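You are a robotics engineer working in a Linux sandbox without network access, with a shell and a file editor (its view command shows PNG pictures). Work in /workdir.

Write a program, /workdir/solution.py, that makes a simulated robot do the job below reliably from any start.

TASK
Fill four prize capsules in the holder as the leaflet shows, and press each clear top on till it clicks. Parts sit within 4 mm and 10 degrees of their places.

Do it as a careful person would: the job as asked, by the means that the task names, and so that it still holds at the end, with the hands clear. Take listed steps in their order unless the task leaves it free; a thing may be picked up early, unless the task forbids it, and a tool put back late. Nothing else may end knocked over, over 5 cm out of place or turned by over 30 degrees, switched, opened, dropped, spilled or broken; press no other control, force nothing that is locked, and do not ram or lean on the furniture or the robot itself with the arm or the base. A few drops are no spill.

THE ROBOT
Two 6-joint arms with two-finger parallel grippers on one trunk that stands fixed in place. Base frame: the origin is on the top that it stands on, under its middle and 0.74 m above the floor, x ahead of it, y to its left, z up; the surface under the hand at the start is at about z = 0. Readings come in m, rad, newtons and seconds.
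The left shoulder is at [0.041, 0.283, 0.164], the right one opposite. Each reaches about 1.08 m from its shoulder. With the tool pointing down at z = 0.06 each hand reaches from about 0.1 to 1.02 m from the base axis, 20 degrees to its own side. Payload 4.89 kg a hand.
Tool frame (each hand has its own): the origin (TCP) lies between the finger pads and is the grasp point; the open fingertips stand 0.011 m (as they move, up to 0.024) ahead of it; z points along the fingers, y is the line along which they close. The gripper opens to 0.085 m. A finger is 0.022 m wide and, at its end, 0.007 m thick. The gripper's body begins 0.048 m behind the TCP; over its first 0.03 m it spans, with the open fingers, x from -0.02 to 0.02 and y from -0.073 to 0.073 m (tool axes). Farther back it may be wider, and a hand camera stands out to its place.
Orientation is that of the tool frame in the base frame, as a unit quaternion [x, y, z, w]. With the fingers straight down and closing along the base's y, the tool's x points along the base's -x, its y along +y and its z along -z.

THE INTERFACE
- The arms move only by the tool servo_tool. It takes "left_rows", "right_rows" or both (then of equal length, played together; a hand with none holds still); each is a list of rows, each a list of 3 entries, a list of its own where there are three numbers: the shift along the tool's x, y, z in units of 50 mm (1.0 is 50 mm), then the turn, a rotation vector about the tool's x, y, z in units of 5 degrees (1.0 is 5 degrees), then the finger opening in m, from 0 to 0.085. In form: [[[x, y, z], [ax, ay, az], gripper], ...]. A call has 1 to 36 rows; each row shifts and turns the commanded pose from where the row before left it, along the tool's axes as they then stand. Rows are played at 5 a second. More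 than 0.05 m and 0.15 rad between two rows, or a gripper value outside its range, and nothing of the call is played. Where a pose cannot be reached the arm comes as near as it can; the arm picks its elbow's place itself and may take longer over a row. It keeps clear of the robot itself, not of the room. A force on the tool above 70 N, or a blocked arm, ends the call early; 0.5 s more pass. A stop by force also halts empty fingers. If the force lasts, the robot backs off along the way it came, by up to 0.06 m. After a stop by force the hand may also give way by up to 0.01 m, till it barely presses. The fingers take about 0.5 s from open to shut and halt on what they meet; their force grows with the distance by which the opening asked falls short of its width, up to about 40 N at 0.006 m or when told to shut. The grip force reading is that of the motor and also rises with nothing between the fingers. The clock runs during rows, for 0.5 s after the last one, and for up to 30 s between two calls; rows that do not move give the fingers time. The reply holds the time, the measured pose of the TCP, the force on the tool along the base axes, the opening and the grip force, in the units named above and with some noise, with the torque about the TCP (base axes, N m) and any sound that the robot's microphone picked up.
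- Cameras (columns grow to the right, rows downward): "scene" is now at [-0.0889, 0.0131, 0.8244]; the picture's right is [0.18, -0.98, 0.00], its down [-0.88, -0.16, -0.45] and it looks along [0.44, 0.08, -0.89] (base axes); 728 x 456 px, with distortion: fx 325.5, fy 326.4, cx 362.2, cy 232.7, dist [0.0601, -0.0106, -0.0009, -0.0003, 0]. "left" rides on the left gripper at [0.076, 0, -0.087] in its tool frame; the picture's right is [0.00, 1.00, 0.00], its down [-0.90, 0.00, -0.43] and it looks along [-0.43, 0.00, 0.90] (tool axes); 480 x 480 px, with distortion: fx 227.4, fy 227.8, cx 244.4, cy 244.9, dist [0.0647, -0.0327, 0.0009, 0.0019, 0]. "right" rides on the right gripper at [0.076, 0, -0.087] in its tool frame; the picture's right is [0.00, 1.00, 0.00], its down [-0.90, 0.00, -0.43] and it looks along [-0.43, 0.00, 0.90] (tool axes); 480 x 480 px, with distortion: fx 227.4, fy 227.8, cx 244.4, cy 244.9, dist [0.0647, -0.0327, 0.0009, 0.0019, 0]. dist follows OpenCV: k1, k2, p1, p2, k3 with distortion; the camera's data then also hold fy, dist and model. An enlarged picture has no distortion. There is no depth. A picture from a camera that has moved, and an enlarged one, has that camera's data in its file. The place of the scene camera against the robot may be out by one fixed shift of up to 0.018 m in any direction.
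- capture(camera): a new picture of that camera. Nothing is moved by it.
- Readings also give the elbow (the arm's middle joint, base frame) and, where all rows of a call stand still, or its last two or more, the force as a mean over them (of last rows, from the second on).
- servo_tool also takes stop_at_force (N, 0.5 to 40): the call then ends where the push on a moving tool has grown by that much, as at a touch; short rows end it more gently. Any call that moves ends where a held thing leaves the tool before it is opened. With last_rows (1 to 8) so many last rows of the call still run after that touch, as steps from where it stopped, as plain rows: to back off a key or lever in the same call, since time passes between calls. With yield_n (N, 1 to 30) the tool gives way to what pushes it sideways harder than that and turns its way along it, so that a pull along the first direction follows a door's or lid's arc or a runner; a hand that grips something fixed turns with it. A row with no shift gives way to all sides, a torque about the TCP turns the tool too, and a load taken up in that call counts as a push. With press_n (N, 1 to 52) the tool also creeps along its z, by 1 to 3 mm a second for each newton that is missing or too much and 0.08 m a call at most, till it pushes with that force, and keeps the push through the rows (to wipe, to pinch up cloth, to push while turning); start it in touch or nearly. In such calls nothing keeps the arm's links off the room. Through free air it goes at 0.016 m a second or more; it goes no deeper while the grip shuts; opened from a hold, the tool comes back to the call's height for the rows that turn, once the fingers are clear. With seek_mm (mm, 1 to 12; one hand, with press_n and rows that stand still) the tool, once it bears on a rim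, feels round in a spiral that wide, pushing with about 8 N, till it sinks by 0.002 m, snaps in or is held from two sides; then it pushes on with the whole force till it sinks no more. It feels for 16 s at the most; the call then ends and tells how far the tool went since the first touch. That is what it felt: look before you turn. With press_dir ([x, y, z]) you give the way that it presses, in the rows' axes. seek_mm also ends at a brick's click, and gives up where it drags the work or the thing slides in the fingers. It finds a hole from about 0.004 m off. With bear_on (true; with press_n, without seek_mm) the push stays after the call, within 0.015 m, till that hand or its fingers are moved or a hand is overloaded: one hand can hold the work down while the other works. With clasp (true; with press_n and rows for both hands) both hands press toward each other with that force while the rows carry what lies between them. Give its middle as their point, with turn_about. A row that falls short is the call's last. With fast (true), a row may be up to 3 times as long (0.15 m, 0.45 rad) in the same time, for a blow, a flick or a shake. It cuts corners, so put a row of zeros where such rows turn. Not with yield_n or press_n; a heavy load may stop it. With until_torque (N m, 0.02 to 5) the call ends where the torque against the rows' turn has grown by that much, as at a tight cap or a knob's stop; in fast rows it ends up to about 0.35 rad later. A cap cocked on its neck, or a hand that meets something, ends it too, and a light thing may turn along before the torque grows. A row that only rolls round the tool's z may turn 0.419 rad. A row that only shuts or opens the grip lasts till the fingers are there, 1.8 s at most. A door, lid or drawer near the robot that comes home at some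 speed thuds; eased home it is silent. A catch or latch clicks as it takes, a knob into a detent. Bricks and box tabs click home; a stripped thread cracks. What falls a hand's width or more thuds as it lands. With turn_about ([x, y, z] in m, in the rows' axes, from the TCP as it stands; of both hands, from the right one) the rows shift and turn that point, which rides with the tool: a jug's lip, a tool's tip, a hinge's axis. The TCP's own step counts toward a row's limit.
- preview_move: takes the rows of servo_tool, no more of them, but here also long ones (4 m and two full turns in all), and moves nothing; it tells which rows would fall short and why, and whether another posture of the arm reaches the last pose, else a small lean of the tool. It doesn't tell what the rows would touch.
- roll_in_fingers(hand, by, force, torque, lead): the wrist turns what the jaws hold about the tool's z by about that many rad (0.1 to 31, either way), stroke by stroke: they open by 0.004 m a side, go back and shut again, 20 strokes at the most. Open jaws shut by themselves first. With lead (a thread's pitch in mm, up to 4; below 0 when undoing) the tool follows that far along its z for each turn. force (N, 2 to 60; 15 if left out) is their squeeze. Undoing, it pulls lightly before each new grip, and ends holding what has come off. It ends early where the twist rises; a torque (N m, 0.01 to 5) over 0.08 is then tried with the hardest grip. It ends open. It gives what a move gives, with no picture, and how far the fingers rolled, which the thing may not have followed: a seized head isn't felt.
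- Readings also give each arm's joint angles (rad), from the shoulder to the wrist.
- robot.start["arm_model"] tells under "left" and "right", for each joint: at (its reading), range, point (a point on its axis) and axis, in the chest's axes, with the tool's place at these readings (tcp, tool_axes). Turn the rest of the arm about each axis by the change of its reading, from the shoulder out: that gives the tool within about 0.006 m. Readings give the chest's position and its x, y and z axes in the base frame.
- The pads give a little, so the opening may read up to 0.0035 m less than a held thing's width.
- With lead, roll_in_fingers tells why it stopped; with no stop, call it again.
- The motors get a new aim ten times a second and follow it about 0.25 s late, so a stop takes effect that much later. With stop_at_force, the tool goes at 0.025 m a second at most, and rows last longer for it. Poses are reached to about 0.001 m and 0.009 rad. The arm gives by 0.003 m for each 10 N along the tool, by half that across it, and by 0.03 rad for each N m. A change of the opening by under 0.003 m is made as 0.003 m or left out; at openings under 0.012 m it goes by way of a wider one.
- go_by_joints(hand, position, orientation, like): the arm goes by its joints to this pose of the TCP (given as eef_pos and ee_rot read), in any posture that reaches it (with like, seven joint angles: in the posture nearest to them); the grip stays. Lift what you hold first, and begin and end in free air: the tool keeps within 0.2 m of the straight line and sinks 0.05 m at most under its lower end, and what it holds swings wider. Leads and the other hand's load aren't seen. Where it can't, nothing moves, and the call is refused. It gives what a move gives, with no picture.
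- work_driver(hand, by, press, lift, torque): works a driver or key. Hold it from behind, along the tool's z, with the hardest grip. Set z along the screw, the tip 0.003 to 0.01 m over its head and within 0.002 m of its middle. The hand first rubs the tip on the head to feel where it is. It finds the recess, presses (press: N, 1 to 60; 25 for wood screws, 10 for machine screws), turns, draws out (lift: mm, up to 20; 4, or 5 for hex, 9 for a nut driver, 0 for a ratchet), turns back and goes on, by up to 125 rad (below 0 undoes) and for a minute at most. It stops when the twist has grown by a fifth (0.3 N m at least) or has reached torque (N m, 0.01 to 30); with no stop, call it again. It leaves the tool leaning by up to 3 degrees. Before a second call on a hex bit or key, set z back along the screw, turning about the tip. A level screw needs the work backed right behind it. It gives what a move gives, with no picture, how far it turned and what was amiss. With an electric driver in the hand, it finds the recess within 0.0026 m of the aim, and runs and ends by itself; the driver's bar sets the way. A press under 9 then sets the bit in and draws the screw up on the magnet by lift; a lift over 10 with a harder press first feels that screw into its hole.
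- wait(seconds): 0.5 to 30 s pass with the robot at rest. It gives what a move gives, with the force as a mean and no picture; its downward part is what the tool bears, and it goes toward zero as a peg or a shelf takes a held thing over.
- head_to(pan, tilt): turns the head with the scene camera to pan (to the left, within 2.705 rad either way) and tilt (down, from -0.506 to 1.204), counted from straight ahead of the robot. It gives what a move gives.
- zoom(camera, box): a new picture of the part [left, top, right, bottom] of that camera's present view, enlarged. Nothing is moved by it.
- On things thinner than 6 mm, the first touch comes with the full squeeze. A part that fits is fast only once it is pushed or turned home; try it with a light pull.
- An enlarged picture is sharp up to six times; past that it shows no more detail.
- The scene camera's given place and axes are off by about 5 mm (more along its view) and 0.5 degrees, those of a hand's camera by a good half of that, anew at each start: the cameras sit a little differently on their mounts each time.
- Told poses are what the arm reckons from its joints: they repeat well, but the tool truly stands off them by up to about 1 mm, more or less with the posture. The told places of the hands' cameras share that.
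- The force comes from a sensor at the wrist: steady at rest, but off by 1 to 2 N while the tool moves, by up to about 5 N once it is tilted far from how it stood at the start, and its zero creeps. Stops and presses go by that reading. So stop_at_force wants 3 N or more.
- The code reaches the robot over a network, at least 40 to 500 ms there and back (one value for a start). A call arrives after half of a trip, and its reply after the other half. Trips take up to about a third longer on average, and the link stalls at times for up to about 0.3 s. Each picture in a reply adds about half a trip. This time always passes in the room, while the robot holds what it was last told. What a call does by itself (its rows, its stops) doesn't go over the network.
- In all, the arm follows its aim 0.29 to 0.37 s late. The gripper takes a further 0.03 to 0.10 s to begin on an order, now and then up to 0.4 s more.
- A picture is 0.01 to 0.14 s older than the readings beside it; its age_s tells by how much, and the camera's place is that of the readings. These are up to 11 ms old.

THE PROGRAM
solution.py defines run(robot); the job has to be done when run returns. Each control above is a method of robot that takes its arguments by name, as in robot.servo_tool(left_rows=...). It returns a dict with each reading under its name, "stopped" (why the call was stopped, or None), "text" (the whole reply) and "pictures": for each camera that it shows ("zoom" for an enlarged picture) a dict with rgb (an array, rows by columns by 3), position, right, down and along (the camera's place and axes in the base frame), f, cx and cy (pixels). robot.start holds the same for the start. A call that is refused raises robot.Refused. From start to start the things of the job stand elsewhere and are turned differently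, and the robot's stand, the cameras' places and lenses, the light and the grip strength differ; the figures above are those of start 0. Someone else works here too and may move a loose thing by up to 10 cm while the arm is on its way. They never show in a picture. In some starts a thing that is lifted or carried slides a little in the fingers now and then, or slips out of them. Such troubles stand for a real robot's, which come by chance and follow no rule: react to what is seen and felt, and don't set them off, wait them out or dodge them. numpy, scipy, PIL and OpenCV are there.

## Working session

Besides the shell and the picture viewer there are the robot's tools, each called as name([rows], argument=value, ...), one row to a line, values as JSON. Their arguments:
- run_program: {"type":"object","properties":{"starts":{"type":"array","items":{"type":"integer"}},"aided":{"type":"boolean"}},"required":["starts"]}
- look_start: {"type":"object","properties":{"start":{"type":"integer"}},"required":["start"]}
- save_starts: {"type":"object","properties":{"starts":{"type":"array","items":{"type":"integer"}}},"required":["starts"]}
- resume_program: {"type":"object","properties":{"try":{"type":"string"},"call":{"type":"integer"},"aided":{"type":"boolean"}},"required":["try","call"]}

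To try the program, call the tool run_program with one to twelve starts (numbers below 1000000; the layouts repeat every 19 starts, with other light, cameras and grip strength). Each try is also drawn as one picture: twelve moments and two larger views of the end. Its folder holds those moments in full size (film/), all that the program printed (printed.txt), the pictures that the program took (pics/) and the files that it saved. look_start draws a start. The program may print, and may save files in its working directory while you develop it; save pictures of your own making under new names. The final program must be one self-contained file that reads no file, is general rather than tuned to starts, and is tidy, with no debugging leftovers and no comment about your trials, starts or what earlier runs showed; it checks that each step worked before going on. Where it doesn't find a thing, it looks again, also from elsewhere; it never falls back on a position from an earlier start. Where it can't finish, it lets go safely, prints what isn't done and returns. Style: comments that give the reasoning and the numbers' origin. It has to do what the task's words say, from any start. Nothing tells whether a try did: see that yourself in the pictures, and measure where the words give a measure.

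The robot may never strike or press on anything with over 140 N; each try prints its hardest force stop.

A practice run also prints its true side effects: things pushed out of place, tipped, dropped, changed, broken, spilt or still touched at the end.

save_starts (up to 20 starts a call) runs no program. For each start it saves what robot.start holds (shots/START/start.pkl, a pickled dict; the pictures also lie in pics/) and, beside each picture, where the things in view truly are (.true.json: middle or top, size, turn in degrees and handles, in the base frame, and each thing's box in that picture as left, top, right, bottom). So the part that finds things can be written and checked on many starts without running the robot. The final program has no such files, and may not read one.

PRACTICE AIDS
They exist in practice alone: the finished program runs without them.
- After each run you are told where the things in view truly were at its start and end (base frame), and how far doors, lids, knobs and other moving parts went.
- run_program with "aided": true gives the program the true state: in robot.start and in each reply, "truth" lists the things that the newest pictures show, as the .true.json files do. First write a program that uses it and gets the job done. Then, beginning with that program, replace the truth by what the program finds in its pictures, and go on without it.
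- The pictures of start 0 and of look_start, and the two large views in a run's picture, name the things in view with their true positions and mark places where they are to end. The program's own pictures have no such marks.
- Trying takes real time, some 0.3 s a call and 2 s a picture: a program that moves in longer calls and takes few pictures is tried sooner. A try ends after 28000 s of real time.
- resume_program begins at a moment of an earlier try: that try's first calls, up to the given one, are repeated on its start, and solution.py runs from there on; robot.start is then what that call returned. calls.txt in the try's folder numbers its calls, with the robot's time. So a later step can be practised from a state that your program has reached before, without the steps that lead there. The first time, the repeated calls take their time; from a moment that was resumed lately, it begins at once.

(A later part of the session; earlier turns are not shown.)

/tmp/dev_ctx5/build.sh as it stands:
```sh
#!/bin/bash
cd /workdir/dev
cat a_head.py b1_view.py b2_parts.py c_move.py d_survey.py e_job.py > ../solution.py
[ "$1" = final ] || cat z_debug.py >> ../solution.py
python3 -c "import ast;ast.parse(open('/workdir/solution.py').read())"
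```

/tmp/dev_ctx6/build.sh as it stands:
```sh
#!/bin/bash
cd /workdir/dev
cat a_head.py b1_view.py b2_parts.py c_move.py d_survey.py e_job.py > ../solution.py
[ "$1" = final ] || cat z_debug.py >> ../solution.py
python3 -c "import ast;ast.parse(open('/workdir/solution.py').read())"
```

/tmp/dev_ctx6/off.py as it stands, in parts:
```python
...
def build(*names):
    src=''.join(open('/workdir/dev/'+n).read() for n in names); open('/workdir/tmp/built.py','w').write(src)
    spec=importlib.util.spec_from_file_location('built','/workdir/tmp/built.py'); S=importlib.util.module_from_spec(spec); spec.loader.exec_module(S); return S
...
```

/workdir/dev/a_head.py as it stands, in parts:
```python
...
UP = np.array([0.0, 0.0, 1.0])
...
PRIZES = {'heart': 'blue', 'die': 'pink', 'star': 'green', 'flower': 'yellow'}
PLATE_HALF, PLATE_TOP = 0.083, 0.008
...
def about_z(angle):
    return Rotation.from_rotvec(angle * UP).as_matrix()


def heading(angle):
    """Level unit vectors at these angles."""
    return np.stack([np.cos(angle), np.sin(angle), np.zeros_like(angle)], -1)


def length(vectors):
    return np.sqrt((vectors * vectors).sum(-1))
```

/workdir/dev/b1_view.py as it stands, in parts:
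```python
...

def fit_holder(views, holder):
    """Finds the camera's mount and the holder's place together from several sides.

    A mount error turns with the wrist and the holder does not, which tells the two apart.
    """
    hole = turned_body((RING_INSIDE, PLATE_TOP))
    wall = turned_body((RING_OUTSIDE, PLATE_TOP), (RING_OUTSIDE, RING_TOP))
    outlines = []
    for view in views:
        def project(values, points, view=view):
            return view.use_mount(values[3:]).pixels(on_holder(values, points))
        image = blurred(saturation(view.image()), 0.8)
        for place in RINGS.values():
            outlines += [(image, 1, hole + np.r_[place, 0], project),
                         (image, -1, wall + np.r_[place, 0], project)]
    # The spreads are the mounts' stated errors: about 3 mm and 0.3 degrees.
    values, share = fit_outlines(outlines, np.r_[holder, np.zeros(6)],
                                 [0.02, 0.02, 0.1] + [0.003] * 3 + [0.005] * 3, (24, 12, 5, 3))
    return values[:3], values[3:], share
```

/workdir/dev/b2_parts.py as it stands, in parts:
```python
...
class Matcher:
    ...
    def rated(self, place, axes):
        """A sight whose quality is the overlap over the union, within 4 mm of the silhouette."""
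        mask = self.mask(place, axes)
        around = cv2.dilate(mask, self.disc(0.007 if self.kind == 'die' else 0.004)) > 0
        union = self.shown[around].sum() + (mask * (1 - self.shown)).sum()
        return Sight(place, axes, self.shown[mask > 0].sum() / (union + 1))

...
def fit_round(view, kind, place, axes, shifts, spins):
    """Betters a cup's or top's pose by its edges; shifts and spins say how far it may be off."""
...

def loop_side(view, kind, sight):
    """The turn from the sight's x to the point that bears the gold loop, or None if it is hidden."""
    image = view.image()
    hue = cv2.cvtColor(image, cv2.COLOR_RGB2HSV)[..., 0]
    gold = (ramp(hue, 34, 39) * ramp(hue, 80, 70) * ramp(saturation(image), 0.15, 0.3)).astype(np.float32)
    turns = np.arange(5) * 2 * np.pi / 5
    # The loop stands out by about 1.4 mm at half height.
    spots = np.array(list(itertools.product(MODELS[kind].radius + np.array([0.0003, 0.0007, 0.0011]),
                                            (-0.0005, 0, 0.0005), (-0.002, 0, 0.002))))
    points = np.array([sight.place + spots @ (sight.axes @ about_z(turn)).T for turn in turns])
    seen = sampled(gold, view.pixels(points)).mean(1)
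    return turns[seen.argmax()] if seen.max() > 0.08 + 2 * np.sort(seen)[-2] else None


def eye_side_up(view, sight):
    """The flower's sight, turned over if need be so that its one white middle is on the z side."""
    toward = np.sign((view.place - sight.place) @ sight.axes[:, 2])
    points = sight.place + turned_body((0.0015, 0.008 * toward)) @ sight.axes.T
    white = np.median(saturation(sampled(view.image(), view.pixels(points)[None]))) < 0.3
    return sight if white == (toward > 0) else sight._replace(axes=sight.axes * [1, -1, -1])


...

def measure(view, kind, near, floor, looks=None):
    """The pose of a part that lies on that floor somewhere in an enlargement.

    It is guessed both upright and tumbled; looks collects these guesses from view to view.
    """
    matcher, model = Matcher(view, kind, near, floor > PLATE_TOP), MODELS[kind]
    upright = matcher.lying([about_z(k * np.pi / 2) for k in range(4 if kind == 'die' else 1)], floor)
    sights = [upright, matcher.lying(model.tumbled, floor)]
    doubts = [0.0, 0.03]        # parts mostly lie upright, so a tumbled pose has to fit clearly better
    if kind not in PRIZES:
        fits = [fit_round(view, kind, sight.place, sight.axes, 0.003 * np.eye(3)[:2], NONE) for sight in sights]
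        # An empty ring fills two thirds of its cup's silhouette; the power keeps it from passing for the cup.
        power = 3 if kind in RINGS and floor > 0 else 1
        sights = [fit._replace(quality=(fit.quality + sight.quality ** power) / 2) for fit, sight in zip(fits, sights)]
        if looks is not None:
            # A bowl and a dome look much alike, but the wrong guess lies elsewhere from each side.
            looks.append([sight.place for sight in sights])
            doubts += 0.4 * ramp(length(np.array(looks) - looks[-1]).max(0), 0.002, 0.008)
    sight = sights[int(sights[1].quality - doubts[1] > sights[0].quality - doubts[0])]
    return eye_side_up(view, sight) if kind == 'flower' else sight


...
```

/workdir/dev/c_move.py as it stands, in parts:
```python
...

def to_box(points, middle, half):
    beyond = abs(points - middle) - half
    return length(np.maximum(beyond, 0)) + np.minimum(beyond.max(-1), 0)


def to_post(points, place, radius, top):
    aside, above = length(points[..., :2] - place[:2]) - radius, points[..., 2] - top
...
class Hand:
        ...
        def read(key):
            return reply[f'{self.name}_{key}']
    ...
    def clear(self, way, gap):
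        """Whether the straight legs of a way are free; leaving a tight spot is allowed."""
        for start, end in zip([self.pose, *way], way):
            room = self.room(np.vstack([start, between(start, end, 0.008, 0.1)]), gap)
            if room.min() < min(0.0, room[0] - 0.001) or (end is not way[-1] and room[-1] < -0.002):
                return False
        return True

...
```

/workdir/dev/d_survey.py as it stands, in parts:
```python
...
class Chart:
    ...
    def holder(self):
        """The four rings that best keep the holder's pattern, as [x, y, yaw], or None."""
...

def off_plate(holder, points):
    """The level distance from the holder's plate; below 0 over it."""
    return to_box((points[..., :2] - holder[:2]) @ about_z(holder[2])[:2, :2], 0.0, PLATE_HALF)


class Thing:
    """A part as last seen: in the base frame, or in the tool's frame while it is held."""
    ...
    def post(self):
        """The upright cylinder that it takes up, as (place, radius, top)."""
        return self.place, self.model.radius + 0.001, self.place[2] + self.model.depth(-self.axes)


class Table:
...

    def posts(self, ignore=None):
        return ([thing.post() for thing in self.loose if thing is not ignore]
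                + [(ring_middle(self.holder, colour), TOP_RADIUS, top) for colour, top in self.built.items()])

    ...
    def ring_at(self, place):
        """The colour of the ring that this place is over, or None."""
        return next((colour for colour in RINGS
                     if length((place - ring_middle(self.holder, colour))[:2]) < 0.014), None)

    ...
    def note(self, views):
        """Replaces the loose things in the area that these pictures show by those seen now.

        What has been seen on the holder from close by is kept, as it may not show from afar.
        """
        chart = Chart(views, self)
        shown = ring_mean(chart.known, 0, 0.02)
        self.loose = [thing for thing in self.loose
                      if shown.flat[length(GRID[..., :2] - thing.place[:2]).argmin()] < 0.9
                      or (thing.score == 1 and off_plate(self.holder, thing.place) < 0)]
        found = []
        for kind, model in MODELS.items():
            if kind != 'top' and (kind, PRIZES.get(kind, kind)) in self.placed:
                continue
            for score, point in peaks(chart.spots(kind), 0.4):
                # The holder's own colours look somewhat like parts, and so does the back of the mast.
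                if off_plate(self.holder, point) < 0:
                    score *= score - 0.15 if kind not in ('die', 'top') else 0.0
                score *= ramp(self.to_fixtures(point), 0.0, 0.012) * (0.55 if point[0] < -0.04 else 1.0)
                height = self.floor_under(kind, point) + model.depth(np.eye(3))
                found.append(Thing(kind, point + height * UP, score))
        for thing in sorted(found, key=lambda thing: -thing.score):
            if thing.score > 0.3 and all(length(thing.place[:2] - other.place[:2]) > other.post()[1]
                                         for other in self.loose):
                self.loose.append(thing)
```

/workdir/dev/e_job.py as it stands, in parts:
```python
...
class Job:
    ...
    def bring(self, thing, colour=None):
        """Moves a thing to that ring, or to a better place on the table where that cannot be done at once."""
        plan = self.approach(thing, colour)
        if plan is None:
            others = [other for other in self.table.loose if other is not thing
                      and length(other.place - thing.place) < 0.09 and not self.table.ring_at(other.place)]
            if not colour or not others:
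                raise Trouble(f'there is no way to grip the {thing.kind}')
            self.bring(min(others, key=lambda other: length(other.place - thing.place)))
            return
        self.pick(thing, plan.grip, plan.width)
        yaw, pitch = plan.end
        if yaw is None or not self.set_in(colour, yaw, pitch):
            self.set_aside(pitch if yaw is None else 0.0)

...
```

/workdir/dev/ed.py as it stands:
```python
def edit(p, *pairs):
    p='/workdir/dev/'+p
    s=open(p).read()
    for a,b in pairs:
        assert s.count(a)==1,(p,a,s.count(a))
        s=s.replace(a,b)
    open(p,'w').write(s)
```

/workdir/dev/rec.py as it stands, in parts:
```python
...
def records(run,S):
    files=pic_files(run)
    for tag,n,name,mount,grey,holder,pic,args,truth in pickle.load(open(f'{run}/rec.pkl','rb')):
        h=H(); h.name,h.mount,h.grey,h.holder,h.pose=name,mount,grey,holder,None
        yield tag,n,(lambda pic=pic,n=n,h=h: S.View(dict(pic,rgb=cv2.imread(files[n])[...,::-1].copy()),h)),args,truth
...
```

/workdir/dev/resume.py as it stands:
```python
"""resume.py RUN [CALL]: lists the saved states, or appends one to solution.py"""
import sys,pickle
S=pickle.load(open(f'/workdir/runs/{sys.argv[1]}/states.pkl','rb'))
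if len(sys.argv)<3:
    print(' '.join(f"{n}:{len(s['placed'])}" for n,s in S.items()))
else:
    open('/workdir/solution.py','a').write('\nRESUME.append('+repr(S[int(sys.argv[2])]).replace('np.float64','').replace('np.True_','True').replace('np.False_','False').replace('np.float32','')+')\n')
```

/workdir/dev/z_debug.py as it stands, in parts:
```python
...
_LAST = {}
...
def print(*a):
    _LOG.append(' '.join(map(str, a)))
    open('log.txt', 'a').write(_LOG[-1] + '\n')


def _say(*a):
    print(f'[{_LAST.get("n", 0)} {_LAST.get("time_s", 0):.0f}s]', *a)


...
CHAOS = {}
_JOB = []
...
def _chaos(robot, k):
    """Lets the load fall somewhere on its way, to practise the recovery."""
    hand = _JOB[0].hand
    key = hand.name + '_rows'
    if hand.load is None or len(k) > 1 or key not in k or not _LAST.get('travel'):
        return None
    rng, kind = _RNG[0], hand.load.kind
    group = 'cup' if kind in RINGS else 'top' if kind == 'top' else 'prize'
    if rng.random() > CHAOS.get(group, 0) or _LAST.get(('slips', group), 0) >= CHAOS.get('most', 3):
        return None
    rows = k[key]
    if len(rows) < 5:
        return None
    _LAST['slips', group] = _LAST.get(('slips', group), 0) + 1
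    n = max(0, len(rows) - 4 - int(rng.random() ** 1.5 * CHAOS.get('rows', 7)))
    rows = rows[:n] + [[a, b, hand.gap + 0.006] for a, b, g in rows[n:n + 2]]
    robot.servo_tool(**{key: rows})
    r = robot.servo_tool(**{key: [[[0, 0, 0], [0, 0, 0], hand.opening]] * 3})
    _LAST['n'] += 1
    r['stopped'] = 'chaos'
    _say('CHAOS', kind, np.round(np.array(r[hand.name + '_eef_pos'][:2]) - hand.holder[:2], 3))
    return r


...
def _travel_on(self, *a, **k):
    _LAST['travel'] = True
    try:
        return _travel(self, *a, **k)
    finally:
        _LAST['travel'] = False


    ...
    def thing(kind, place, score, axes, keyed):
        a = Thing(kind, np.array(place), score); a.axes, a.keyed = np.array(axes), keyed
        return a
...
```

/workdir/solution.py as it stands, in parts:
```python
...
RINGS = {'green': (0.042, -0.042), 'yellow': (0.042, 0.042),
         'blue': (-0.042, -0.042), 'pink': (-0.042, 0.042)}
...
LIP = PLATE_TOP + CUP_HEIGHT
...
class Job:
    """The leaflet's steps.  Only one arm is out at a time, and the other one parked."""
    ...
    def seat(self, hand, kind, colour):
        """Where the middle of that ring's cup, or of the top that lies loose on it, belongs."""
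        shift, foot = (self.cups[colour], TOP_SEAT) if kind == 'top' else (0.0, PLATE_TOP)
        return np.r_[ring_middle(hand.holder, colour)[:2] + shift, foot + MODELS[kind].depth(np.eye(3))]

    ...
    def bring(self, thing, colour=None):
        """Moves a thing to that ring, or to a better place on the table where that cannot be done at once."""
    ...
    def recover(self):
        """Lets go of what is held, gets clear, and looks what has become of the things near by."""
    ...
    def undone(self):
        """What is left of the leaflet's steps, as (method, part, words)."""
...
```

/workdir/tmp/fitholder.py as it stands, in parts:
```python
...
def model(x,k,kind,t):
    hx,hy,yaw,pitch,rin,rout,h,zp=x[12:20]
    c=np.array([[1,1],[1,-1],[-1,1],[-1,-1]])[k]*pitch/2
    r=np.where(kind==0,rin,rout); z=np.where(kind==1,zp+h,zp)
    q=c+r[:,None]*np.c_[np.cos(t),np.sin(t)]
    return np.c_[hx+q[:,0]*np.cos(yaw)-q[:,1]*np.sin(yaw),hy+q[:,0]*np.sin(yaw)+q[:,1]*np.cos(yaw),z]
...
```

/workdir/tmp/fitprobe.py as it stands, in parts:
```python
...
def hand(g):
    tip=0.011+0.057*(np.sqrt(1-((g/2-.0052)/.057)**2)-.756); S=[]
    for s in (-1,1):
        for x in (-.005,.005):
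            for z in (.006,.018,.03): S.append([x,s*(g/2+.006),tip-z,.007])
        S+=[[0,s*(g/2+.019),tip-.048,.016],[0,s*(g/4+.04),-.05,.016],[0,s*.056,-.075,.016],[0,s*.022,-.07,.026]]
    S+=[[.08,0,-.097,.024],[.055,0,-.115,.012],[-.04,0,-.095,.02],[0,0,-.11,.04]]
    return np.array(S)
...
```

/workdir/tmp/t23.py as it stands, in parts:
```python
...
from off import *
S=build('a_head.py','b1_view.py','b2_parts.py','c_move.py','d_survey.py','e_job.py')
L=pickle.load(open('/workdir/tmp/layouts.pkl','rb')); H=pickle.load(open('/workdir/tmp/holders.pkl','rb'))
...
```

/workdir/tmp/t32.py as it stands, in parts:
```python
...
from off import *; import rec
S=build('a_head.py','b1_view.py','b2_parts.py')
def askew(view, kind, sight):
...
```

```bash
cd /workdir/dev; cat > /tmp/e1.py <<'E'
from ed import edit
edit('b2_parts.py',
("""def loop_side(view""","""def fit_askew(view, kind, sight):
    \"\"\"The pose of a cup or top that lies near that sight, but propped up on a ring or the plate's edge.\"\"\"
    shifts, tilts = (np.vstack([0 * UP, heading(np.arange(count) * 2 * np.pi / count)]) for count in (6, 4))
    return max((fit_round(view, kind, sight.place + 0.007 * shift + 0.003 * UP,
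                          cv2.Rodrigues(0.3 * tilt)[0] @ sight.axes, 0.006 * np.eye(3), 0.2 * np.eye(3)[:2])
                for shift in shifts for tilt in tilts), key=lambda fit: fit.quality)


def loop_side(view"""),
("""def measure(view, kind, near, floor, looks=None):
    \"\"\"The pose of a part that lies on that floor somewhere in an enlargement.

    It is guessed both upright and tumbled; looks collects these guesses from view to view.
    \"\"\"
""","""def measure(view, kind, near, floor, looks=None):
    \"\"\"The pose of a part that lies on that floor somewhere in an enlargement.

    It is guessed both upright and tumbled; looks collects these guesses from view to view.
    \"\"\"
"""),
("""    return eye_side_up(view, sight) if kind == 'flower' else sight
""","""    if kind not in PRIZES and 0.2 < sight.quality < 0.7 and off_plate(view.hand.holder, sight.place) < 0.025:
        fit = fit_askew(view, kind, upright)
        # With so much freedom half of the outline fits nearly anything round.
        quality = (fit.quality + matcher.rated(fit.place, fit.axes).quality) / 2 * (fit.quality > 0.6)
        sight = max(sight, fit._replace(quality=quality - 0.05), key=lambda sight: sight.quality)
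    return eye_side_up(view, sight) if kind == 'flower' else sight
"""))
edit('d_survey.py',
("""def off_plate(holder, points):
    \"\"\"The level distance from the holder's plate; below 0 over it.\"\"\"
    return to_box((points[..., :2] - holder[:2]) @ about_z(holder[2])[:2, :2], 0.0, PLATE_HALF)


""",""),
("""    def posts(self, ignore=None):
        return ([thing.post() for thing in self.loose if thing is not ignore]
""","""    def others(self, ignore):
        \"\"\"The loose things to keep clear of.  What scores less is mostly a gleam on the robot's own stand.\"\"\"
        return [thing for thing in self.loose if thing is not ignore and thing.score > 0.55]

    def posts(self, ignore=None):
        return ([thing.post() for thing in self.others(ignore)]
"""),
("""            if thing.score > 0.3 and all(length(thing.place[:2] - other.place[:2]) > other.post()[1]
                                         for other in self.loose):
""","""            # Two parts cannot be in one place; 9 mm allow for the survey's error and the prizes' notches.
            if thing.score > 0.3 and all(length(thing.place[:2] - other.place[:2])
                                         > thing.model.radius + other.model.radius - 0.009 for other in self.loose):
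"""))
edit('b1_view.py',
("""def fit_holder(views""","""def off_plate(holder, points):
    \"\"\"The level distance from the holder's plate; below 0 over it.\"\"\"
    return to_box((points[..., :2] - holder[:2]) @ about_z(holder[2])[:2, :2], 0.0, PLATE_HALF)


def fit_holder(views"""))
edit('c_move.py',
("""def to_box(points, middle, half):
    beyond = abs(points - middle) - half
    return length(np.maximum(beyond, 0)) + np.minimum(beyond.max(-1), 0)


""",""))
open('a_head.py','a').write('''

def to_box(points, middle, half):
    beyond = abs(points - middle) - half
    return length(np.maximum(beyond, 0)) + np.minimum(beyond.max(-1), 0)
''')
edit('e_job.py',
("""            others = [other for other in self.table.loose if other is not thing
                      and length(other.place - thing.place) < 0.09 and not self.table.ring_at(other.place)]
""","""            others = [other for other in self.table.others(thing)
                      if length(other.place - thing.place) < 0.09 and not self.table.ring_at(other.place)]
"""))
E
PYTHONPATH=. python3 /tmp/e1.py; tail -12 a_head.py; head -5 b1_view.py; cat > ../tmp/t33.py <<'E'
# re-measure the round parts of runs, show those whose result changes or is poor
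import sys,time,glob; sys.path.insert(0,'/workdir/dev')
from off import *; import rec
S=build('a_head.py','b1_view.py','b2_parts.py')
calls=[]; old=S.fit_askew
def new(*a):
    r=old(*a); calls.append(r); return r
S.fit_askew=new
for pat in sys.argv[1:]:
 for run in sorted(glob.glob('/workdir/runs/'+pat)):
  for tag,n,view,args,truth in rec.records(run,S):
    if tag!='lie' or args[0] in S.PRIZES or n>400 and '111' in run: continue
    try: v=view()
    except KeyError: continue
    if S.off_plate(v.hand.holder,args[1])>0.03: continue
    calls.clear(); r=S.measure(v,*args)
    if not calls: continue
    c=[a for a in truth if ('top' if args[0]=='top' else 'cup') in a['name']]
    t=min(c,key=lambda a:S.length(np.array(a['centre'])-r.place)) if c else dict(centre=[0,0,0],tilt=-1)
    print(run[14:17],run[-3:],n,args[0],f'q {r.quality:.2f} share {calls[0].quality:.2f}',((r.place-t['centre'])*1e3).round(0),round(np.degrees(np.arccos(r.axes[2,2]))),t['tilt'])
E
cd ..; python3 tmp/t33.py 055_start111 055_start126 | head -40
```

```text
    """Level unit vectors at these angles."""
    return np.stack([np.cos(angle), np.sin(angle), np.zeros_like(angle)], -1)


def length(vectors):
    return np.sqrt((vectors * vectors).sum(-1))



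def to_box(points, middle, half):
    beyond = abs(points - middle) - half
    return length(np.maximum(beyond, 0)) + np.minimum(beyond.max(-1), 0)

# ------------------------------------------------------------------ pictures

# Hue in degrees, as (middle, half width), once the camera's colour cast is taken out.
HUES = {'yellow': (48, 14), 'green': (125, 35), 'blue': (210, 22), 'pink': (333, 13),
055 111 92 green q 0.26 share 0.03 [ -91. -204.    8.] 180 0
055 111 98 green q 0.69 share 0.77 [ -86. -204.   14.] 6 0
055 111 143 green q 0.36 share 0.26 [ -91. -203.    8.] 0 0
055 111 146 green q 0.24 share 0.28 [ -84. -194.    8.] 0 0
055 111 149 green q 0.67 share 0.73 [ -83. -201.   15.] 6 0
055 111 190 green q 0.69 share 0.78 [ -86. -204.   14.] 5 0
055 111 232 green q 0.42 share 0.07 [ -89. -194.    8.] 0 0
055 111 235 green q 0.38 share 0.24 [ -91. -203.    8.] 0 0
055 111 238 green q 0.24 share 0.28 [ -83. -194.    8.] 0 0
055 111 241 green q 0.66 share 0.71 [ -82. -201.   13.] 5 0
055 111 276 green q 0.25 share 0.23 [ -93. -204.    8.] 0 0
055 111 282 green q 0.68 share 0.75 [ -86. -204.   14.] 5 0
055 111 324 green q 0.42 share 0.08 [ -89. -194.    8.] 0 0
055 111 327 green q 0.38 share 0.25 [ -91. -203.    8.] 0 0
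055 111 330 green q 0.23 share 0.28 [ -83. -193.    8.] 0 0
055 111 333 green q 0.68 share 0.74 [ -83. -201.   15.] 3 0
055 111 368 green q 0.24 share 0.22 [ -93. -204.    8.] 0 0
055 111 374 green q 0.68 share 0.75 [ -86. -204.   14.] 5 0
055 126 82 green q 0.52 share 0.45 [ 3. -5. -4.] 0 18
055 126 85 green q 0.50 share 0.17 [-32.  32.  -4.] 180 18
055 126 88 green q 0.47 share 0.17 [-38.  25.  -4.] 0 18
055 126 94 green q 0.76 share 0.69 [-1. -1. -1.] 20 18
055 126 97 green q 0.81 share 0.79 [-0. -2. -0.] 19 18
055 126 100 green q 0.87 share 0.92 [ 0. -1. -0.] 18 18
055 126 103 green q 0.87 share 0.92 [ 0. -1. -0.] 18 18
055 126 220 pink q 0.50 share 0.19 [-3. 73. -0.] 0 0
055 126 223 pink q 0.68 share 0.75 [-4. 83.  5.] 6 0
```

```bash
cd /workdir/dev; cat > /tmp/e1.py <<'E'
from ed import edit
edit('b2_parts.py',
("""        # With so much freedom half of the outline fits nearly anything round.
        quality = (fit.quality + matcher.rated(fit.place, fit.axes).quality) / 2 * (fit.quality > 0.6)
        sight = max(sight, fit._replace(quality=quality - 0.05), key=lambda sight: sight.quality)
""","""        # With so much freedom the edges fit an empty ring too, so the silhouette has to bear them out.
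        quality = fit.quality * matcher.rated(fit.place, fit.axes).quality ** (1 if kind == 'top' else 2)
        sight = max(sight, fit._replace(quality=quality), key=lambda sight: sight.quality)
"""))
edit('a_head.py',("""    return np.sqrt((vectors * vectors).sum(-1))



def""","""    return np.sqrt((vectors * vectors).sum(-1))


def"""))
open('a_head.py','a').write('\n')
E
PYTHONPATH=. python3 /tmp/e1.py; cd ..; python3 tmp/t33.py 055_start126 055_start128 | awk '{print $3,$4,$6,$8,$(NF-1),$NF}' | head -36 | paste - - - ; dev/build.sh; echo "CHAOS.update(cup=0.6, most=5, rows=8, cap=520)" >> solution.py
```

```text
82 green 0.52 0.45 0 18	85 green 0.50 0.17 180 18	88 green 0.47 0.17 0 18
94 green 0.59 0.69 20 18	97 green 0.67 0.79 19 18	100 green 0.77 0.92 18 18
103 green 0.77 0.92 18 18	220 pink 0.50 0.19 0 0	223 pink 0.38 0.75 6 0
127 blue 0.38 0.83 0 23	130 blue 0.46 0.19 0 23	165 blue 0.63 0.84 21 23
180 blue 0.62 0.85 22 23	183 blue 0.48 0.66 21 23	216 blue 0.65 0.87 21 23
231 blue 0.59 0.81 21 23	234 blue 0.39 0.76 19 23	266 blue 0.64 0.86 21 23
317 blue 0.62 0.80 23 23	320 blue 0.54 0.29 0 23	323 blue 0.48 0.04 180 23
332 blue 0.62 0.88 22 23	335 blue 0.62 0.84 21 23	338 blue 0.63 0.86 22 23
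341 blue 0.63 0.87 23 23	384 blue 0.70 0.88 8 7	426 blue 0.58 0.75 6 7
429 blue 0.50 0.03 180 7	432 blue 0.57 0.23 0 7	438 blue 0.65 0.89 8 7
441 blue 0.67 0.90 7 7	444 blue 0.59 0.87 7 7	447 blue 0.49 0.81 7 7
479 blue 0.70 0.89 8 7	522 blue 0.59 0.76 6 7	525 blue 0.56 0.28 0 7
```

run_program(starts=[111,129,130,131], aided=true)

```text
start 111: the program ran to its end; ended at 822 s after 525 calls; force stops 0; side effects: wj dome is still touched; picture: runs/056_start111/film.png
truly, at the start (base frame, m): capsule cup middle [0.31, 0.29, 0.014], turned 133.0 degrees; dice prize middle [0.305, 0.032, 0.009], turned 4.0 degrees; capsule cup middle [0.414, 0.062, 0.014], turned -64.0 degrees; heart prize middle [0.365, -0.217, 0.008], turned 8.0 degrees; capsule cup middle [0.197, 0.141, 0.014], turned 157.0 degrees; flower prize middle [0.296, 0.216, 0.008], turned 71.0 degrees; capsule cup middle [0.106, 0.004, 0.014], turned -172.0 degrees; capsule top middle [0.403, -0.134, 0.014], turned -52.0 degrees; capsule top middle [0.258, -0.215, 0.014], turned -120.0 degrees; capsule top middle [0.356, -0.47, 0.014], turned 167.0 degrees; capsule top middle [0.115, -0.274, 0.014], turned 171.0 degrees; leaflet middle [0.585, -0.116, 0.133], turned -89.0 degrees; twine reel middle [0.62, -0.58, 0.03], turned -100.0 degrees; twine reel middle [0.62, 0.38, 0.03], turned 180.0 degrees
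truly, at the end (base frame, m): capsule cup middle [0.248, -0.058, 0.022], turned 133.0 degrees; dice prize middle [0.248, -0.058, 0.021], turned -90.0 degrees; capsule cup middle [0.248, -0.142, 0.022], turned -96.0 degrees; heart prize middle [0.248, -0.142, 0.02], turned -90.0 degrees; capsule cup middle [0.332, -0.059, 0.022], turned 156.0 degrees; flower prize middle [0.333, -0.058, 0.02], turned -92.0 degrees; capsule cup middle [0.332, -0.142, 0.022], turned 55.0 degrees; star prize middle [0.334, -0.142, 0.019], turned -89.0 degrees; capsule top middle [0.332, -0.059, 0.044], turned -55.0 degrees; capsule top middle [0.333, -0.141, 0.044], turned -120.0 degrees; capsule top middle [0.356, -0.47, 0.014], turned 167.0 degrees; capsule top middle [0.115, -0.274, 0.014], turned 171.0 degrees; leaflet middle [0.585, -0.116, 0.133], turned -89.0 degrees; case cover middle [0.392, 0.588, 0.058], turned -90.0 degrees; twine reel middle [0.61, 0.49, 0.03], turned -140.0 degrees

start 129: the program ran to its end; ended at 756 s after 499 calls; force stops 0; side effects: none; picture: runs/056_start129/film.png
truly, at the start (base frame, m): capsule cup middle [0.278, 0.195, 0.014], turned 25.0 degrees; dice prize middle [0.409, -0.025, 0.009], turned -41.0 degrees; capsule cup middle [0.052, 0.1, 0.014], turned 180.0 degrees; heart prize middle [0.253, -0.393, 0.008], turned 87.0 degrees; capsule cup middle [0.371, 0.269, 0.014], turned 40.0 degrees; flower prize middle [0.279, 0.048, 0.008], turned -152.0 degrees; capsule cup middle [0.1, 0.254, 0.014], turned -147.0 degrees; star prize middle [0.426, -0.374, 0.008], turned 69.0 degrees; capsule top middle [0.173, -0.2, 0.014], turned -152.0 degrees; capsule top middle [0.123, -0.112, 0.014], turned 106.0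 degrees; capsule top middle [0.289, -0.295, 0.014], turned -127.0 degrees; capsule top middle [0.368, -0.134, 0.014], turned 14.0 degrees; leaflet middle [0.534, -0.05, 0.133], turned -90.0 degrees; twine reel middle [0.57, -0.53, 0.03], turned -100.0 degrees; twine reel middle [0.57, 0.43, 0.03], turned 180.0 degrees
truly, at the end (base frame, m): capsule cup middle [0.198, -0.008, 0.022], turned 25.0 degrees; dice prize middle [0.199, -0.007, 0.021], turned -90.0 degrees; capsule cup middle [0.198, -0.092, 0.022], turned 149.0 degrees; heart prize middle [0.197, -0.091, 0.02], turned -89.0 degrees; capsule cup middle [0.282, -0.008, 0.022], turned 39.0 degrees; flower prize middle [0.283, -0.007, 0.02], turned -90.0 degrees; capsule cup middle [0.282, -0.092, 0.022], turned 82.0 degrees; star prize middle [0.283, -0.091, 0.02], turned -89.0 degrees; capsule top middle [0.282, -0.092, 0.044], turned -151.0 degrees; capsule top middle [0.198, -0.008, 0.044], turned 86.0 degrees; capsule top middle [0.198, -0.092, 0.044], turned 172.0 degrees; capsule top middle [0.282, -0.008, 0.044], turned -36.0 degrees; case cover middle [0.342, 0.638, 0.058], turned -90.0 degrees; drip board middle [0.201, 0.66, 0.003], turned -90.0 degrees; twine reel middle [0.56, 0.54, 0.03], turned -140.0 degrees; twine reel middle [0.57, -0.53, 0.03], turned -100.0 degrees

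start 130: the program ran to its end; ended at 847 s after 526 calls; force stops 0; side effects: none; picture: runs/056_start130/film.png
truly, at the start (base frame, m): capsule cup middle [0.31, 0.29, 0.014], turned 133.0 degrees; dice prize middle [0.305, 0.032, 0.009], turned 4.0 degrees; capsule cup middle [0.414, 0.062, 0.014], turned -64.0 degrees; heart prize middle [0.365, -0.217, 0.008], turned 8.0 degrees; capsule cup middle [0.197, 0.141, 0.014], turned 157.0 degrees; flower prize middle [0.296, 0.216, 0.008], turned 71.0 degrees; capsule cup middle [0.106, 0.004, 0.014], turned -172.0 degrees; capsule top middle [0.403, -0.134, 0.014], turned -52.0 degrees; capsule top middle [0.258, -0.215, 0.014], turned -120.0 degrees; capsule top middle [0.356, -0.47, 0.014], turned 167.0 degrees; twine reel middle [0.62, 0.38, 0.03], turned 180.0 degrees; leaflet middle [0.585, -0.116, 0.133], turned -89.0 degrees; twine reel middle [0.62, -0.58, 0.03], turned -100.0 degrees; twine reel middle [0.61, 0.49, 0.03], turned -140.0 degrees
truly, at the end (base frame, m): capsule cup middle [0.248, -0.058, 0.022], turned 132.0 degrees; dice prize middle [0.248, -0.057, 0.021], turned -90.0 degrees; capsule cup middle [0.248, -0.143, 0.022], turned 26.0 degrees; heart prize middle [0.249, -0.142, 0.02], turned -91.0 degrees; capsule cup middle [0.332, -0.058, 0.022], turned -20.0 degrees; flower prize middle [0.296, 0.216, 0.008], turned 71.0 degrees; capsule cup middle [0.332, -0.142, 0.022], turned 169.0 degrees; star prize middle [0.333, -0.141, 0.02], turned -89.0 degrees; capsule top middle [0.403, -0.134, 0.014], turned -52.0 degrees; capsule top middle [0.258, -0.215, 0.014], turned -120.0 degrees; capsule top middle [0.356, -0.47, 0.014], turned 167.0 degrees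; capsule top middle [0.115, -0.274, 0.014], turned 171.0 degrees; twine reel middle [0.62, 0.38, 0.03], turned 180.0 degrees; case cover middle [0.392, 0.588, 0.058], turned -90.0 degrees; drip board middle [0.251, 0.61, 0.003], turned -90.0 degrees; twine reel middle [0.61, 0.49, 0.03], turned -140.0 degrees

start 131: the program ran to its end; ended at 786 s after 526 calls; force stops 0; side effects: none; picture: runs/056_start131/film.png
truly, at the start (base frame, m): capsule cup middle [0.149, 0.22, 0.014], turned -150.0 degrees; dice prize middle [0.407, 0.319, 0.009], turned 14.0 degrees; capsule cup middle [0.285, 0.215, 0.014], turned 95.0 degrees; heart prize middle [0.215, -0.036, 0.008], turned -130.0 degrees; capsule cup middle [0.369, 0.22, 0.014], turned 156.0 degrees; flower prize middle [0.422, 0.125, 0.008], turned -23.0 degrees; capsule cup middle [0.194, 0.334, 0.014], turned 45.0 degrees; star prize middle [0.389, -0.063, 0.008], turned 77.0 degrees; capsule top middle [0.092, -0.019, 0.014], turned -21.0 degrees; capsule top middle [0.114, -0.131, 0.014], turned 37.0 degrees; capsule top middle [0.321, -0.021, 0.014], turned 179.0 degrees; capsule top middle [0.404, -0.164, 0.014], turned -154.0 degrees; leaflet middle [0.582, 0.084, 0.133], turned -90.0 degrees; case cover middle [0.392, 0.788, 0.058], turned -90.0 degrees; twine reel middle [0.62, 0.58, 0.03], turned 180.0 degrees; twine reel middle [0.61, 0.69, 0.03], turned -140.0 degrees
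truly, at the end (base frame, m): capsule cup middle [0.249, 0.141, 0.022], turned -150.0 degrees; dice prize middle [0.247, 0.142, 0.021], turned -90.0 degrees; capsule cup middle [0.249, 0.058, 0.022], turned 98.0 degrees; heart prize middle [0.249, 0.058, 0.02], turned -92.0 degrees; capsule cup middle [0.333, 0.142, 0.022], turned 153.0 degrees; flower prize middle [0.333, 0.142, 0.02], turned -89.0 degrees; capsule cup middle [0.332, 0.057, 0.022], turned -55.0 degrees; star prize middle [0.332, 0.058, 0.02], turned -89.0 degrees; capsule top middle [0.092, -0.019, 0.014], turned -21.0 degrees; capsule top middle [0.114, -0.131, 0.014], turned 37.0 degrees; capsule top middle [0.333, 0.142, 0.044], turned 179.0 degrees; capsule top middle [0.404, -0.164, 0.014], turned -154.0 degrees; leaflet middle [0.582, 0.084, 0.133], turned -90.0 degrees; twine reel middle [0.62, -0.38, 0.03], turned -100.0 degrees; case cover middle [0.392, 0.788, 0.058], turned -90.0 degrees; twine reel middle [0.62, 0.58, 0.03], turned 180.0 degrees
```

```bash
cd /workdir; cat > tmp/s2.py <<'E'
# chaos summary: each drop, the looks after it, up to the next pick
import sys,glob,re
for run in sorted(glob.glob(f'/workdir/runs/{sys.argv[1]}_*')):
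    L=open(run+'/log.txt').read().splitlines(); print('==',run[14:])
    i=0
    for i,l in enumerate(L):
        if 'CHAOS' in l or 'slipped' in l and 'CHAOS' not in L[i-1]:
            out=[re.sub(r' \d+s\]',']',l)[:45]]
            for m in L[i+1:]:
                if '] pick' in m or 'CHAOS' in m or 'True err' in m and 'cup' in out[0]+'cup' and 'lie' not in m and len(out)>1 or 'snap' in m: out.append(m.split()[0][1:]+' '+' '.join(m.split()[2:4])); break
                g=re.search(r'lie \w+ . .*q (\S+) (?:err (\[.*?\]).*tilt (\S+)|no truth)',m)
                if g and float(g.group(1))>0.3: out.append(g.group(1)[1:]+(' %.0fmm %s'%(sum(x*x for x in eval(g.group(2)))**.5,g.group(3)) if g.group(2) else ' nt'))
                elif m.startswith('Trying') and 'slipped' not in m: out.append('T:'+m[14:44])
                elif 'note 8' in m or 'note 12' in m: out.append('survey')
                elif 'veil' in m: out.append(m.split()[3])
            print('  ',' | '.join(out[:14]+out[14:][-1:]))
    print('  ',[l for l in L if 'VERDICT' in l or l.startswith('Stopped')][0][:170])
E
python3 tmp/s2.py 056
```

```text
== 056_start111
   [74] CHAOS green [-0.109  0.146] | .65 1mm 180/180 | .74 1mm 180/180 | .63 1mm 180/180 | .71 2mm 180/180 | 93 pick green
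   Trying again: the part slipped out of the fin | .65 1mm 180/180 | .74 1mm 180/180 | .63 1mm 180/180 | .71 2mm 180/180 | 93 pick green
   [101] CHAOS green [-0.174 -0.015] | .71 2mm 180/180 | .70 2mm 180/180 | .72 1mm 180/180 | .66 0mm 180/180 | 117 pick green
   [125] CHAOS green [-0.148 -0.035] | .92 1mm 0/0 | 132 pick green
   [182] CHAOS blue [-0.126  0.001] | .73 2mm 180/180 | .81 2mm 180/180 | .72 1mm 180/180 | .62 2mm 180/180 | 198 pick blue
   Trying again: the part slipped out of the fin | .73 2mm 180/180 | .81 2mm 180/180 | .72 1mm 180/180 | .62 2mm 180/180 | 198 pick blue
   Trying again: the star slipped out of the fin | .95 1mm 0/0 | .93 1mm 0/0 | 368 pick star
   [0 0s] VERDICT h 0.0 0, blue:top?, d 1.0 0, pink:top?, s 1.3 1, f 0.1 -2
== 056_start129
   [66] CHAOS green [-0.104  0.222] | .69 nt | .67 nt | .66 nt | .65 nt | 83 pick green
   Trying again: the part slipped out of the fin | .69 nt | .67 nt | .66 nt | .65 nt | 83 pick green
   [91] CHAOS green [-0.06   0.175] | .93 2mm 0/0 | 98 pick green
   [126] CHAOS yellow [0.11  0.108] | .39 80mm 6/0 | .93 2mm 0/0 | 145 pick yellow
   Trying again: the part slipped out of the fin | .39 80mm 6/0 | .93 2mm 0/0 | 145 pick yellow
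   [0 0s] VERDICT h 1.4 1, d 1.7 0, s 1.0 1, f 1.0 0
== 056_start130
   [76] CHAOS green [-0.132  0.134] | .67 1mm 180/180 | .67 1mm 180/180 | .69 1mm 180/180 | .69 1mm 180/180 | 92 pick green
   Trying again: the part slipped out of the fin | .67 1mm 180/180 | .67 1mm 180/180 | .69 1mm 180/180 | .69 1mm 180/180 | 92 pick green
   [127] CHAOS green [-0.029 -0.024] | .55 9mm 0/25 | .59 5mm 0/25 | .63 5mm 0/25 | .79 1mm 25/25 | .78 1mm 25/25 | 146 pick green
   Trying again: the part slipped out of the fin | .55 9mm 0/25 | .59 5mm 0/25 | .63 5mm 0/25 | .79 1mm 25/25 | .78 1mm 25/25 | 146 pick green
   [157] CHAOS green [-0.053  0.111] | .60 9mm 0/0 | .87 2mm 0/0 | .91 2mm 0/0 | 170 pick green
   Trying again: the part slipped out of the fin | .60 9mm 0/0 | .87 2mm 0/0 | .91 2mm 0/0 | 170 pick green
   [198] CHAOS yellow [-0.087  0.128] | .73 nt | .71 nt | .81 nt | .70 nt | 214 pick yellow
   Trying again: the part slipped out of the fin | .73 nt | .71 nt | .81 nt | .70 nt | 214 pick yellow
   Trying again: the blue slipped out of the fin | .84 1mm 0/0 | .87 0mm 0/0 | .82 1mm 0/0 | 274 pick blue
   [282] CHAOS blue [-0.126  0.024] | .65 2mm 180/180 | .67 1mm 180/180 | .72 1mm 180/180 | .69 1mm 180/180 | 298 pick blue
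   Trying again: the part slipped out of the fin | .65 2mm 180/180 | .67 1mm 180/180 | .72 1mm 180/180 | .69 1mm 180/180 | 298 pick blue
   [0 0s] VERDICT h 1.0 -1, blue:top?, d 1.4 0, pink:top?, s 1.0 1, green:top?, yellow:flower?, yellow:top?
== 056_start131
   [66] CHAOS green [-0.05   0.221] | .70 1mm 180/180 | .70 2mm 180/180 | .63 1mm 180/180 | .46 13mm 0/180 | .68 2mm 180/180 | .62 1mm 180/180 | 88 pick green
   Trying again: the part slipped out of the fin | .70 1mm 180/180 | .70 2mm 180/180 | .63 1mm 180/180 | .46 13mm 0/180 | .68 2mm 180/180 | .62 1mm 180/180 | 88 pick green
   [96] CHAOS green [-0.015  0.176] | .71 2mm 180/180 | .73 2mm 180/180 | .69 1mm 180/180 | .71 1mm 180/180 | 112 pick green
   [120] CHAOS green [-0.029  0.217] | .67 1mm 180/180 | .68 1mm 180/180 | .61 1mm 180/180 | .70 2mm 180/180 | 137 pick green
   Trying again: the part slipped out of the fin | .67 1mm 180/180 | .68 1mm 180/180 | .61 1mm 180/180 | .70 2mm 180/180 | 137 pick green
   [145] CHAOS green [0.008 0.2  ] | .73 2mm 180/180 | .73 1mm 180/180 | .72 2mm 180/180 | .75 2mm 180/180 | 161 pick green
   [196] CHAOS green [ 0.042 -0.042] | .50 1mm 0/0 | .47 1mm 0/0 | .44 1mm 0/0 | .58 1mm 0/0 | .83 1mm 0/0 | .81 0mm 0/0 | .60 1mm 0/0 | .53 1mm 0/0 | 224 pick green
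   Trying again: the part slipped out of the fin | .50 1mm 0/0 | .47 1mm 0/0 | .44 1mm 0/0 | .58 1mm 0/0 | .83 1mm 0/0 | .81 0mm 0/0 | .60 1mm 0/0 | .53 1mm 0/0 | 224 pick green
   [0 0s] VERDICT h 1.0 -2, blue:top?, d 1.4 0, pink:top?, s 1.1 1, green:top?, f 0.1 1
```

```bash
cd /workdir/dev; cat > /tmp/e1.py <<'E'
from ed import edit
edit('z_debug.py',
("""    _LAST['slips', group] = _LAST.get(('slips', group), 0) + 1
    n = max(0, len(rows) - 4 - int(rng.random() ** 1.5 * CHAOS.get('rows', 7)))
""","""    n = max(0, len(rows) - 4 - int(rng.random() ** 1.5 * CHAOS.get('rows', 7)))
    if 'within' in CHAOS:
        if not _JOB[0].table.ring_at(_LAST['goal'][:3]) and off_plate(hand.holder, _LAST['goal'][:3]) > 0 or length((hand.place - _LAST['goal'][:3])[:2]) < 0.05:
            return None
        left = np.cumsum([length(np.array(row[0])) * 0.05 for row in rows][::-1])[::-1]
        n = int(np.argmax(left <= rng.uniform(*CHAOS['within'])))
    _LAST['slips', group] = _LAST.get(('slips', group), 0) + 1
"""),
("""    _LAST['travel'] = True
""","""    _LAST['travel'], _LAST['goal'] = True, a[0]
"""))
E
PYTHONPATH=. python3 /tmp/e1.py
cat > x_rounds.py <<'E'

_work = Job.work
def work(self):
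    table = self.table
    method = self.seat_cup if GROUP == 'cup' else self.close_capsule
    self.undone = lambda: [s for s in Job.undone(self) if s[0] == method]
    self.press_top = lambda colour: True
    self.reopened = collections.Counter(dict.fromkeys(PRIZES, 9))
    for rnd in range(ROUNDS):
        _work(self)
        _say('ROUND', rnd)
        if rnd == ROUNDS - 1:
            break
        for colour in RINGS:
            if GROUP == 'cup':
                thing = table.placed.pop((colour, colour)); del table.built[colour]
                thing.place = self.seat(self.hand, colour, colour)
            else:
                thing = table.placed.pop(('top', colour)); table.built[colour] = LIP
            table.loose.append(thing)
            try:
                self.bring(thing)
            except Trouble as t:
                print('T', t); self.recover()
        self.misses = []
Job.work = work
E
python3 resume.py 055_start122; ./build.sh; cat x_rounds.py >> ../solution.py; echo "GROUP='cup'; ROUNDS=3; CHAOS.update(cup=0.75, most=99, within=(0.0,0.075), cap=1400)" >> ../solution.py; python3 resume.py 055_start122 53 || true
```

```text
54:0 72:0 74:1 92:1 94:2 111:2 128:2 130:3 150:3 152:4 177:4 199:5 220:5 232:6 254:6 266:7 291:7 303:8 320:8 343:8 353:9 371:9 388:9 398:10 422:10 441:10 451:11 477:11 488:12Traceback (most recent call last):
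  File "/workdir/dev/resume.py", line 7, in <module>
    open('/workdir/solution.py','a').write('\nRESUME.append('+repr(S[int(sys.argv[2])]).replace('np.float64','').replace('np.True_','True').replace('np.False_','False').replace('np.float32','')+')\n')
                                                                   ~^^^^^^^^^^^^^^^^^^
KeyError: 53
```

```bash
cd /workdir/dev; python3 resume.py 055_start122 54; sed -n '54,56p' ../runs/055_start122/calls.txt; tail -c 100 ../solution.py
```

```text
54 82.1 s servo_tool
55 82.2 s zoom
56 90.9 s preview_move
 'fy': 227.8, 'dist': [0.0647, -0.0327, 0.0009, 0.0019, 0.0], 'model': 'radial', 'age_s': 0.122}}})
```

resume_program(try="055_start122", call=54, aided=true)

```text
start 122: the program ran to its end; ended at 1691 s after 1091 calls; force stops 0; side effects: none; picture: runs/057_start122/film.png
truly, at the start (base frame, m): capsule cup middle [0.343, 0.021, 0.014], turned 48.0 degrees; dice prize middle [0.179, 0.119, 0.009], turned 175.0 degrees; capsule cup middle [0.258, 0.314, 0.014], turned -37.0 degrees; heart prize middle [0.362, -0.253, 0.008], turned 47.0 degrees; capsule cup middle [0.351, 0.114, 0.014], turned -2.0 degrees; flower prize middle [0.382, 0.222, 0.008], turned 168.0 degrees; capsule cup middle [0.269, 0.126, 0.014], turned -161.0 degrees; star prize middle [0.356, -0.146, 0.008], turned 65.0 degrees; capsule top middle [0.096, -0.003, 0.014], turned 41.0 degrees; capsule top middle [0.329, -0.404, 0.014], turned 121.0 degrees; capsule top middle [0.075, -0.177, 0.014], turned 85.0 degrees; leaflet middle [0.512, -0.094, 0.133], turned -90.0 degrees; twine reel middle [0.57, -0.53, 0.03], turned -100.0 degrees
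truly, at the end (base frame, m): capsule cup middle [0.279, 0.261, 0.014], turned 4.0 degrees; dice prize middle [0.179, 0.119, 0.009], turned 175.0 degrees; capsule cup middle [0.28, -0.2, 0.014], turned -32.0 degrees; heart prize middle [0.362, -0.253, 0.008], turned 47.0 degrees; capsule cup middle [0.239, 0.177, 0.014], turned -163.0 degrees; flower prize middle [0.382, 0.222, 0.008], turned 168.0 degrees; capsule cup middle [0.266, -0.102, 0.03], turned 79.0 degrees; star prize middle [0.356, -0.146, 0.008], turned 65.0 degrees; capsule top middle [0.096, -0.003, 0.014], turned 41.0 degrees; capsule top middle [0.185, -0.409, 0.014], turned -1.0 degrees; capsule top middle [0.329, -0.404, 0.014], turned 121.0 degrees; capsule top middle [0.075, -0.177, 0.014], turned 85.0 degrees; case cover middle [0.342, 0.638, 0.058], turned -90.0 degrees; twine reel middle [0.56, 0.54, 0.03], turned -140.0 degrees; twine reel middle [0.57, -0.53, 0.03], turned -100.0 degrees; taper insert middle [0.325, 0.9, 0.008], turned -90.0 degrees
```

```bash
cd /workdir; sed -i "s/if 'CHAOS' in l or 'slipped' in l and 'CHAOS' not in L\[i-1\]:/if 'CHAOS' in l or 'slipped' in l and not any('CHAOS' in x for x in L[i-3:i]):/" tmp/s2.py; python3 tmp/s2.py 057 | cut -c1-260; grep -c . runs/057*/log.txt; grep "ROUND\|Stopped\|CAP" runs/057*/log.txt | cut -c1-150
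```

```text
== 057_start122
   [65] CHAOS green [ 0.044 -0.042] | .59 5mm 180/165 | .56 5mm 0/165 | .60 5mm 180/165 | .51 5mm 0/165 | .58 5mm 0/165 | 84 pick green
   [130] CHAOS yellow [0.043 0.042] | .70 1mm 0/0 | 140 cup yellow
   [167] CHAOS blue [-0.042 -0.041] | .67 1mm 0/0 | 177 cup blue
   [188] CHAOS pink [-0.042  0.042] | .34 84mm 7/0 | .46 74mm 0/0 | .77 2mm 180/180 | .80 1mm 180/180 | .76 1mm 180/180 | .74 2mm 180/180 | 216 pick pink
   [253] CHAOS pink [-0.042  0.042] | .32 56mm 14/20 | .45 55mm 0/20 | .65 5mm 180/20 | .78 1mm 20/20 | .73 1mm 20/20 | .66 4mm 0/20 | 281 pick pink
   [653] CHAOS green [ 0.042 -0.042] | .53 5mm 180/17 | .47 65mm 0/17 | .40 5mm 180/17 | .67 1mm 16/17 | .57 5mm 0/17 | .86 1mm 17/17 | .84 1mm 17/17 | 681 pick green
   [710] CHAOS green [ 0.043 -0.042] | .72 1mm 0/0 | 720 cup green
   [731] CHAOS yellow [0.042 0.043] | .71 1mm 0/0 | 741 cup yellow
   [754] CHAOS blue [-0.041 -0.042] | .70 1mm 0/0 | 764 cup blue
   [775] CHAOS pink [-0.043  0.042] | .70 1mm 0/0 | 785 cup pink
   [909] CHAOS green [ 0.043 -0.041] | .59 9mm 0/171 | .34 24mm 0/171 | T:the green is not where it was  | survey | .58 9mm 0/171 | .56 9mm 0/171 | .46 9mm 180/171 | .41 25mm 0/171 | T:the green is not where it was  | survey | .49 9mm 0/171 | survey | .56 9mm 
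   Stopped: no green is to be seen.  Not done: the green cup on its ring; the yellow cup on its ring; the blue cup on its ring; the pink cup on its ring.
345
[496 696s] ROUND 0
[785 1147s] ROUND 1
Stopped: no green is to be seen.  Not done: the green cup on its ring; the yellow cup on its ring; the blue cup on its ring; the pink cup on its ring.
```

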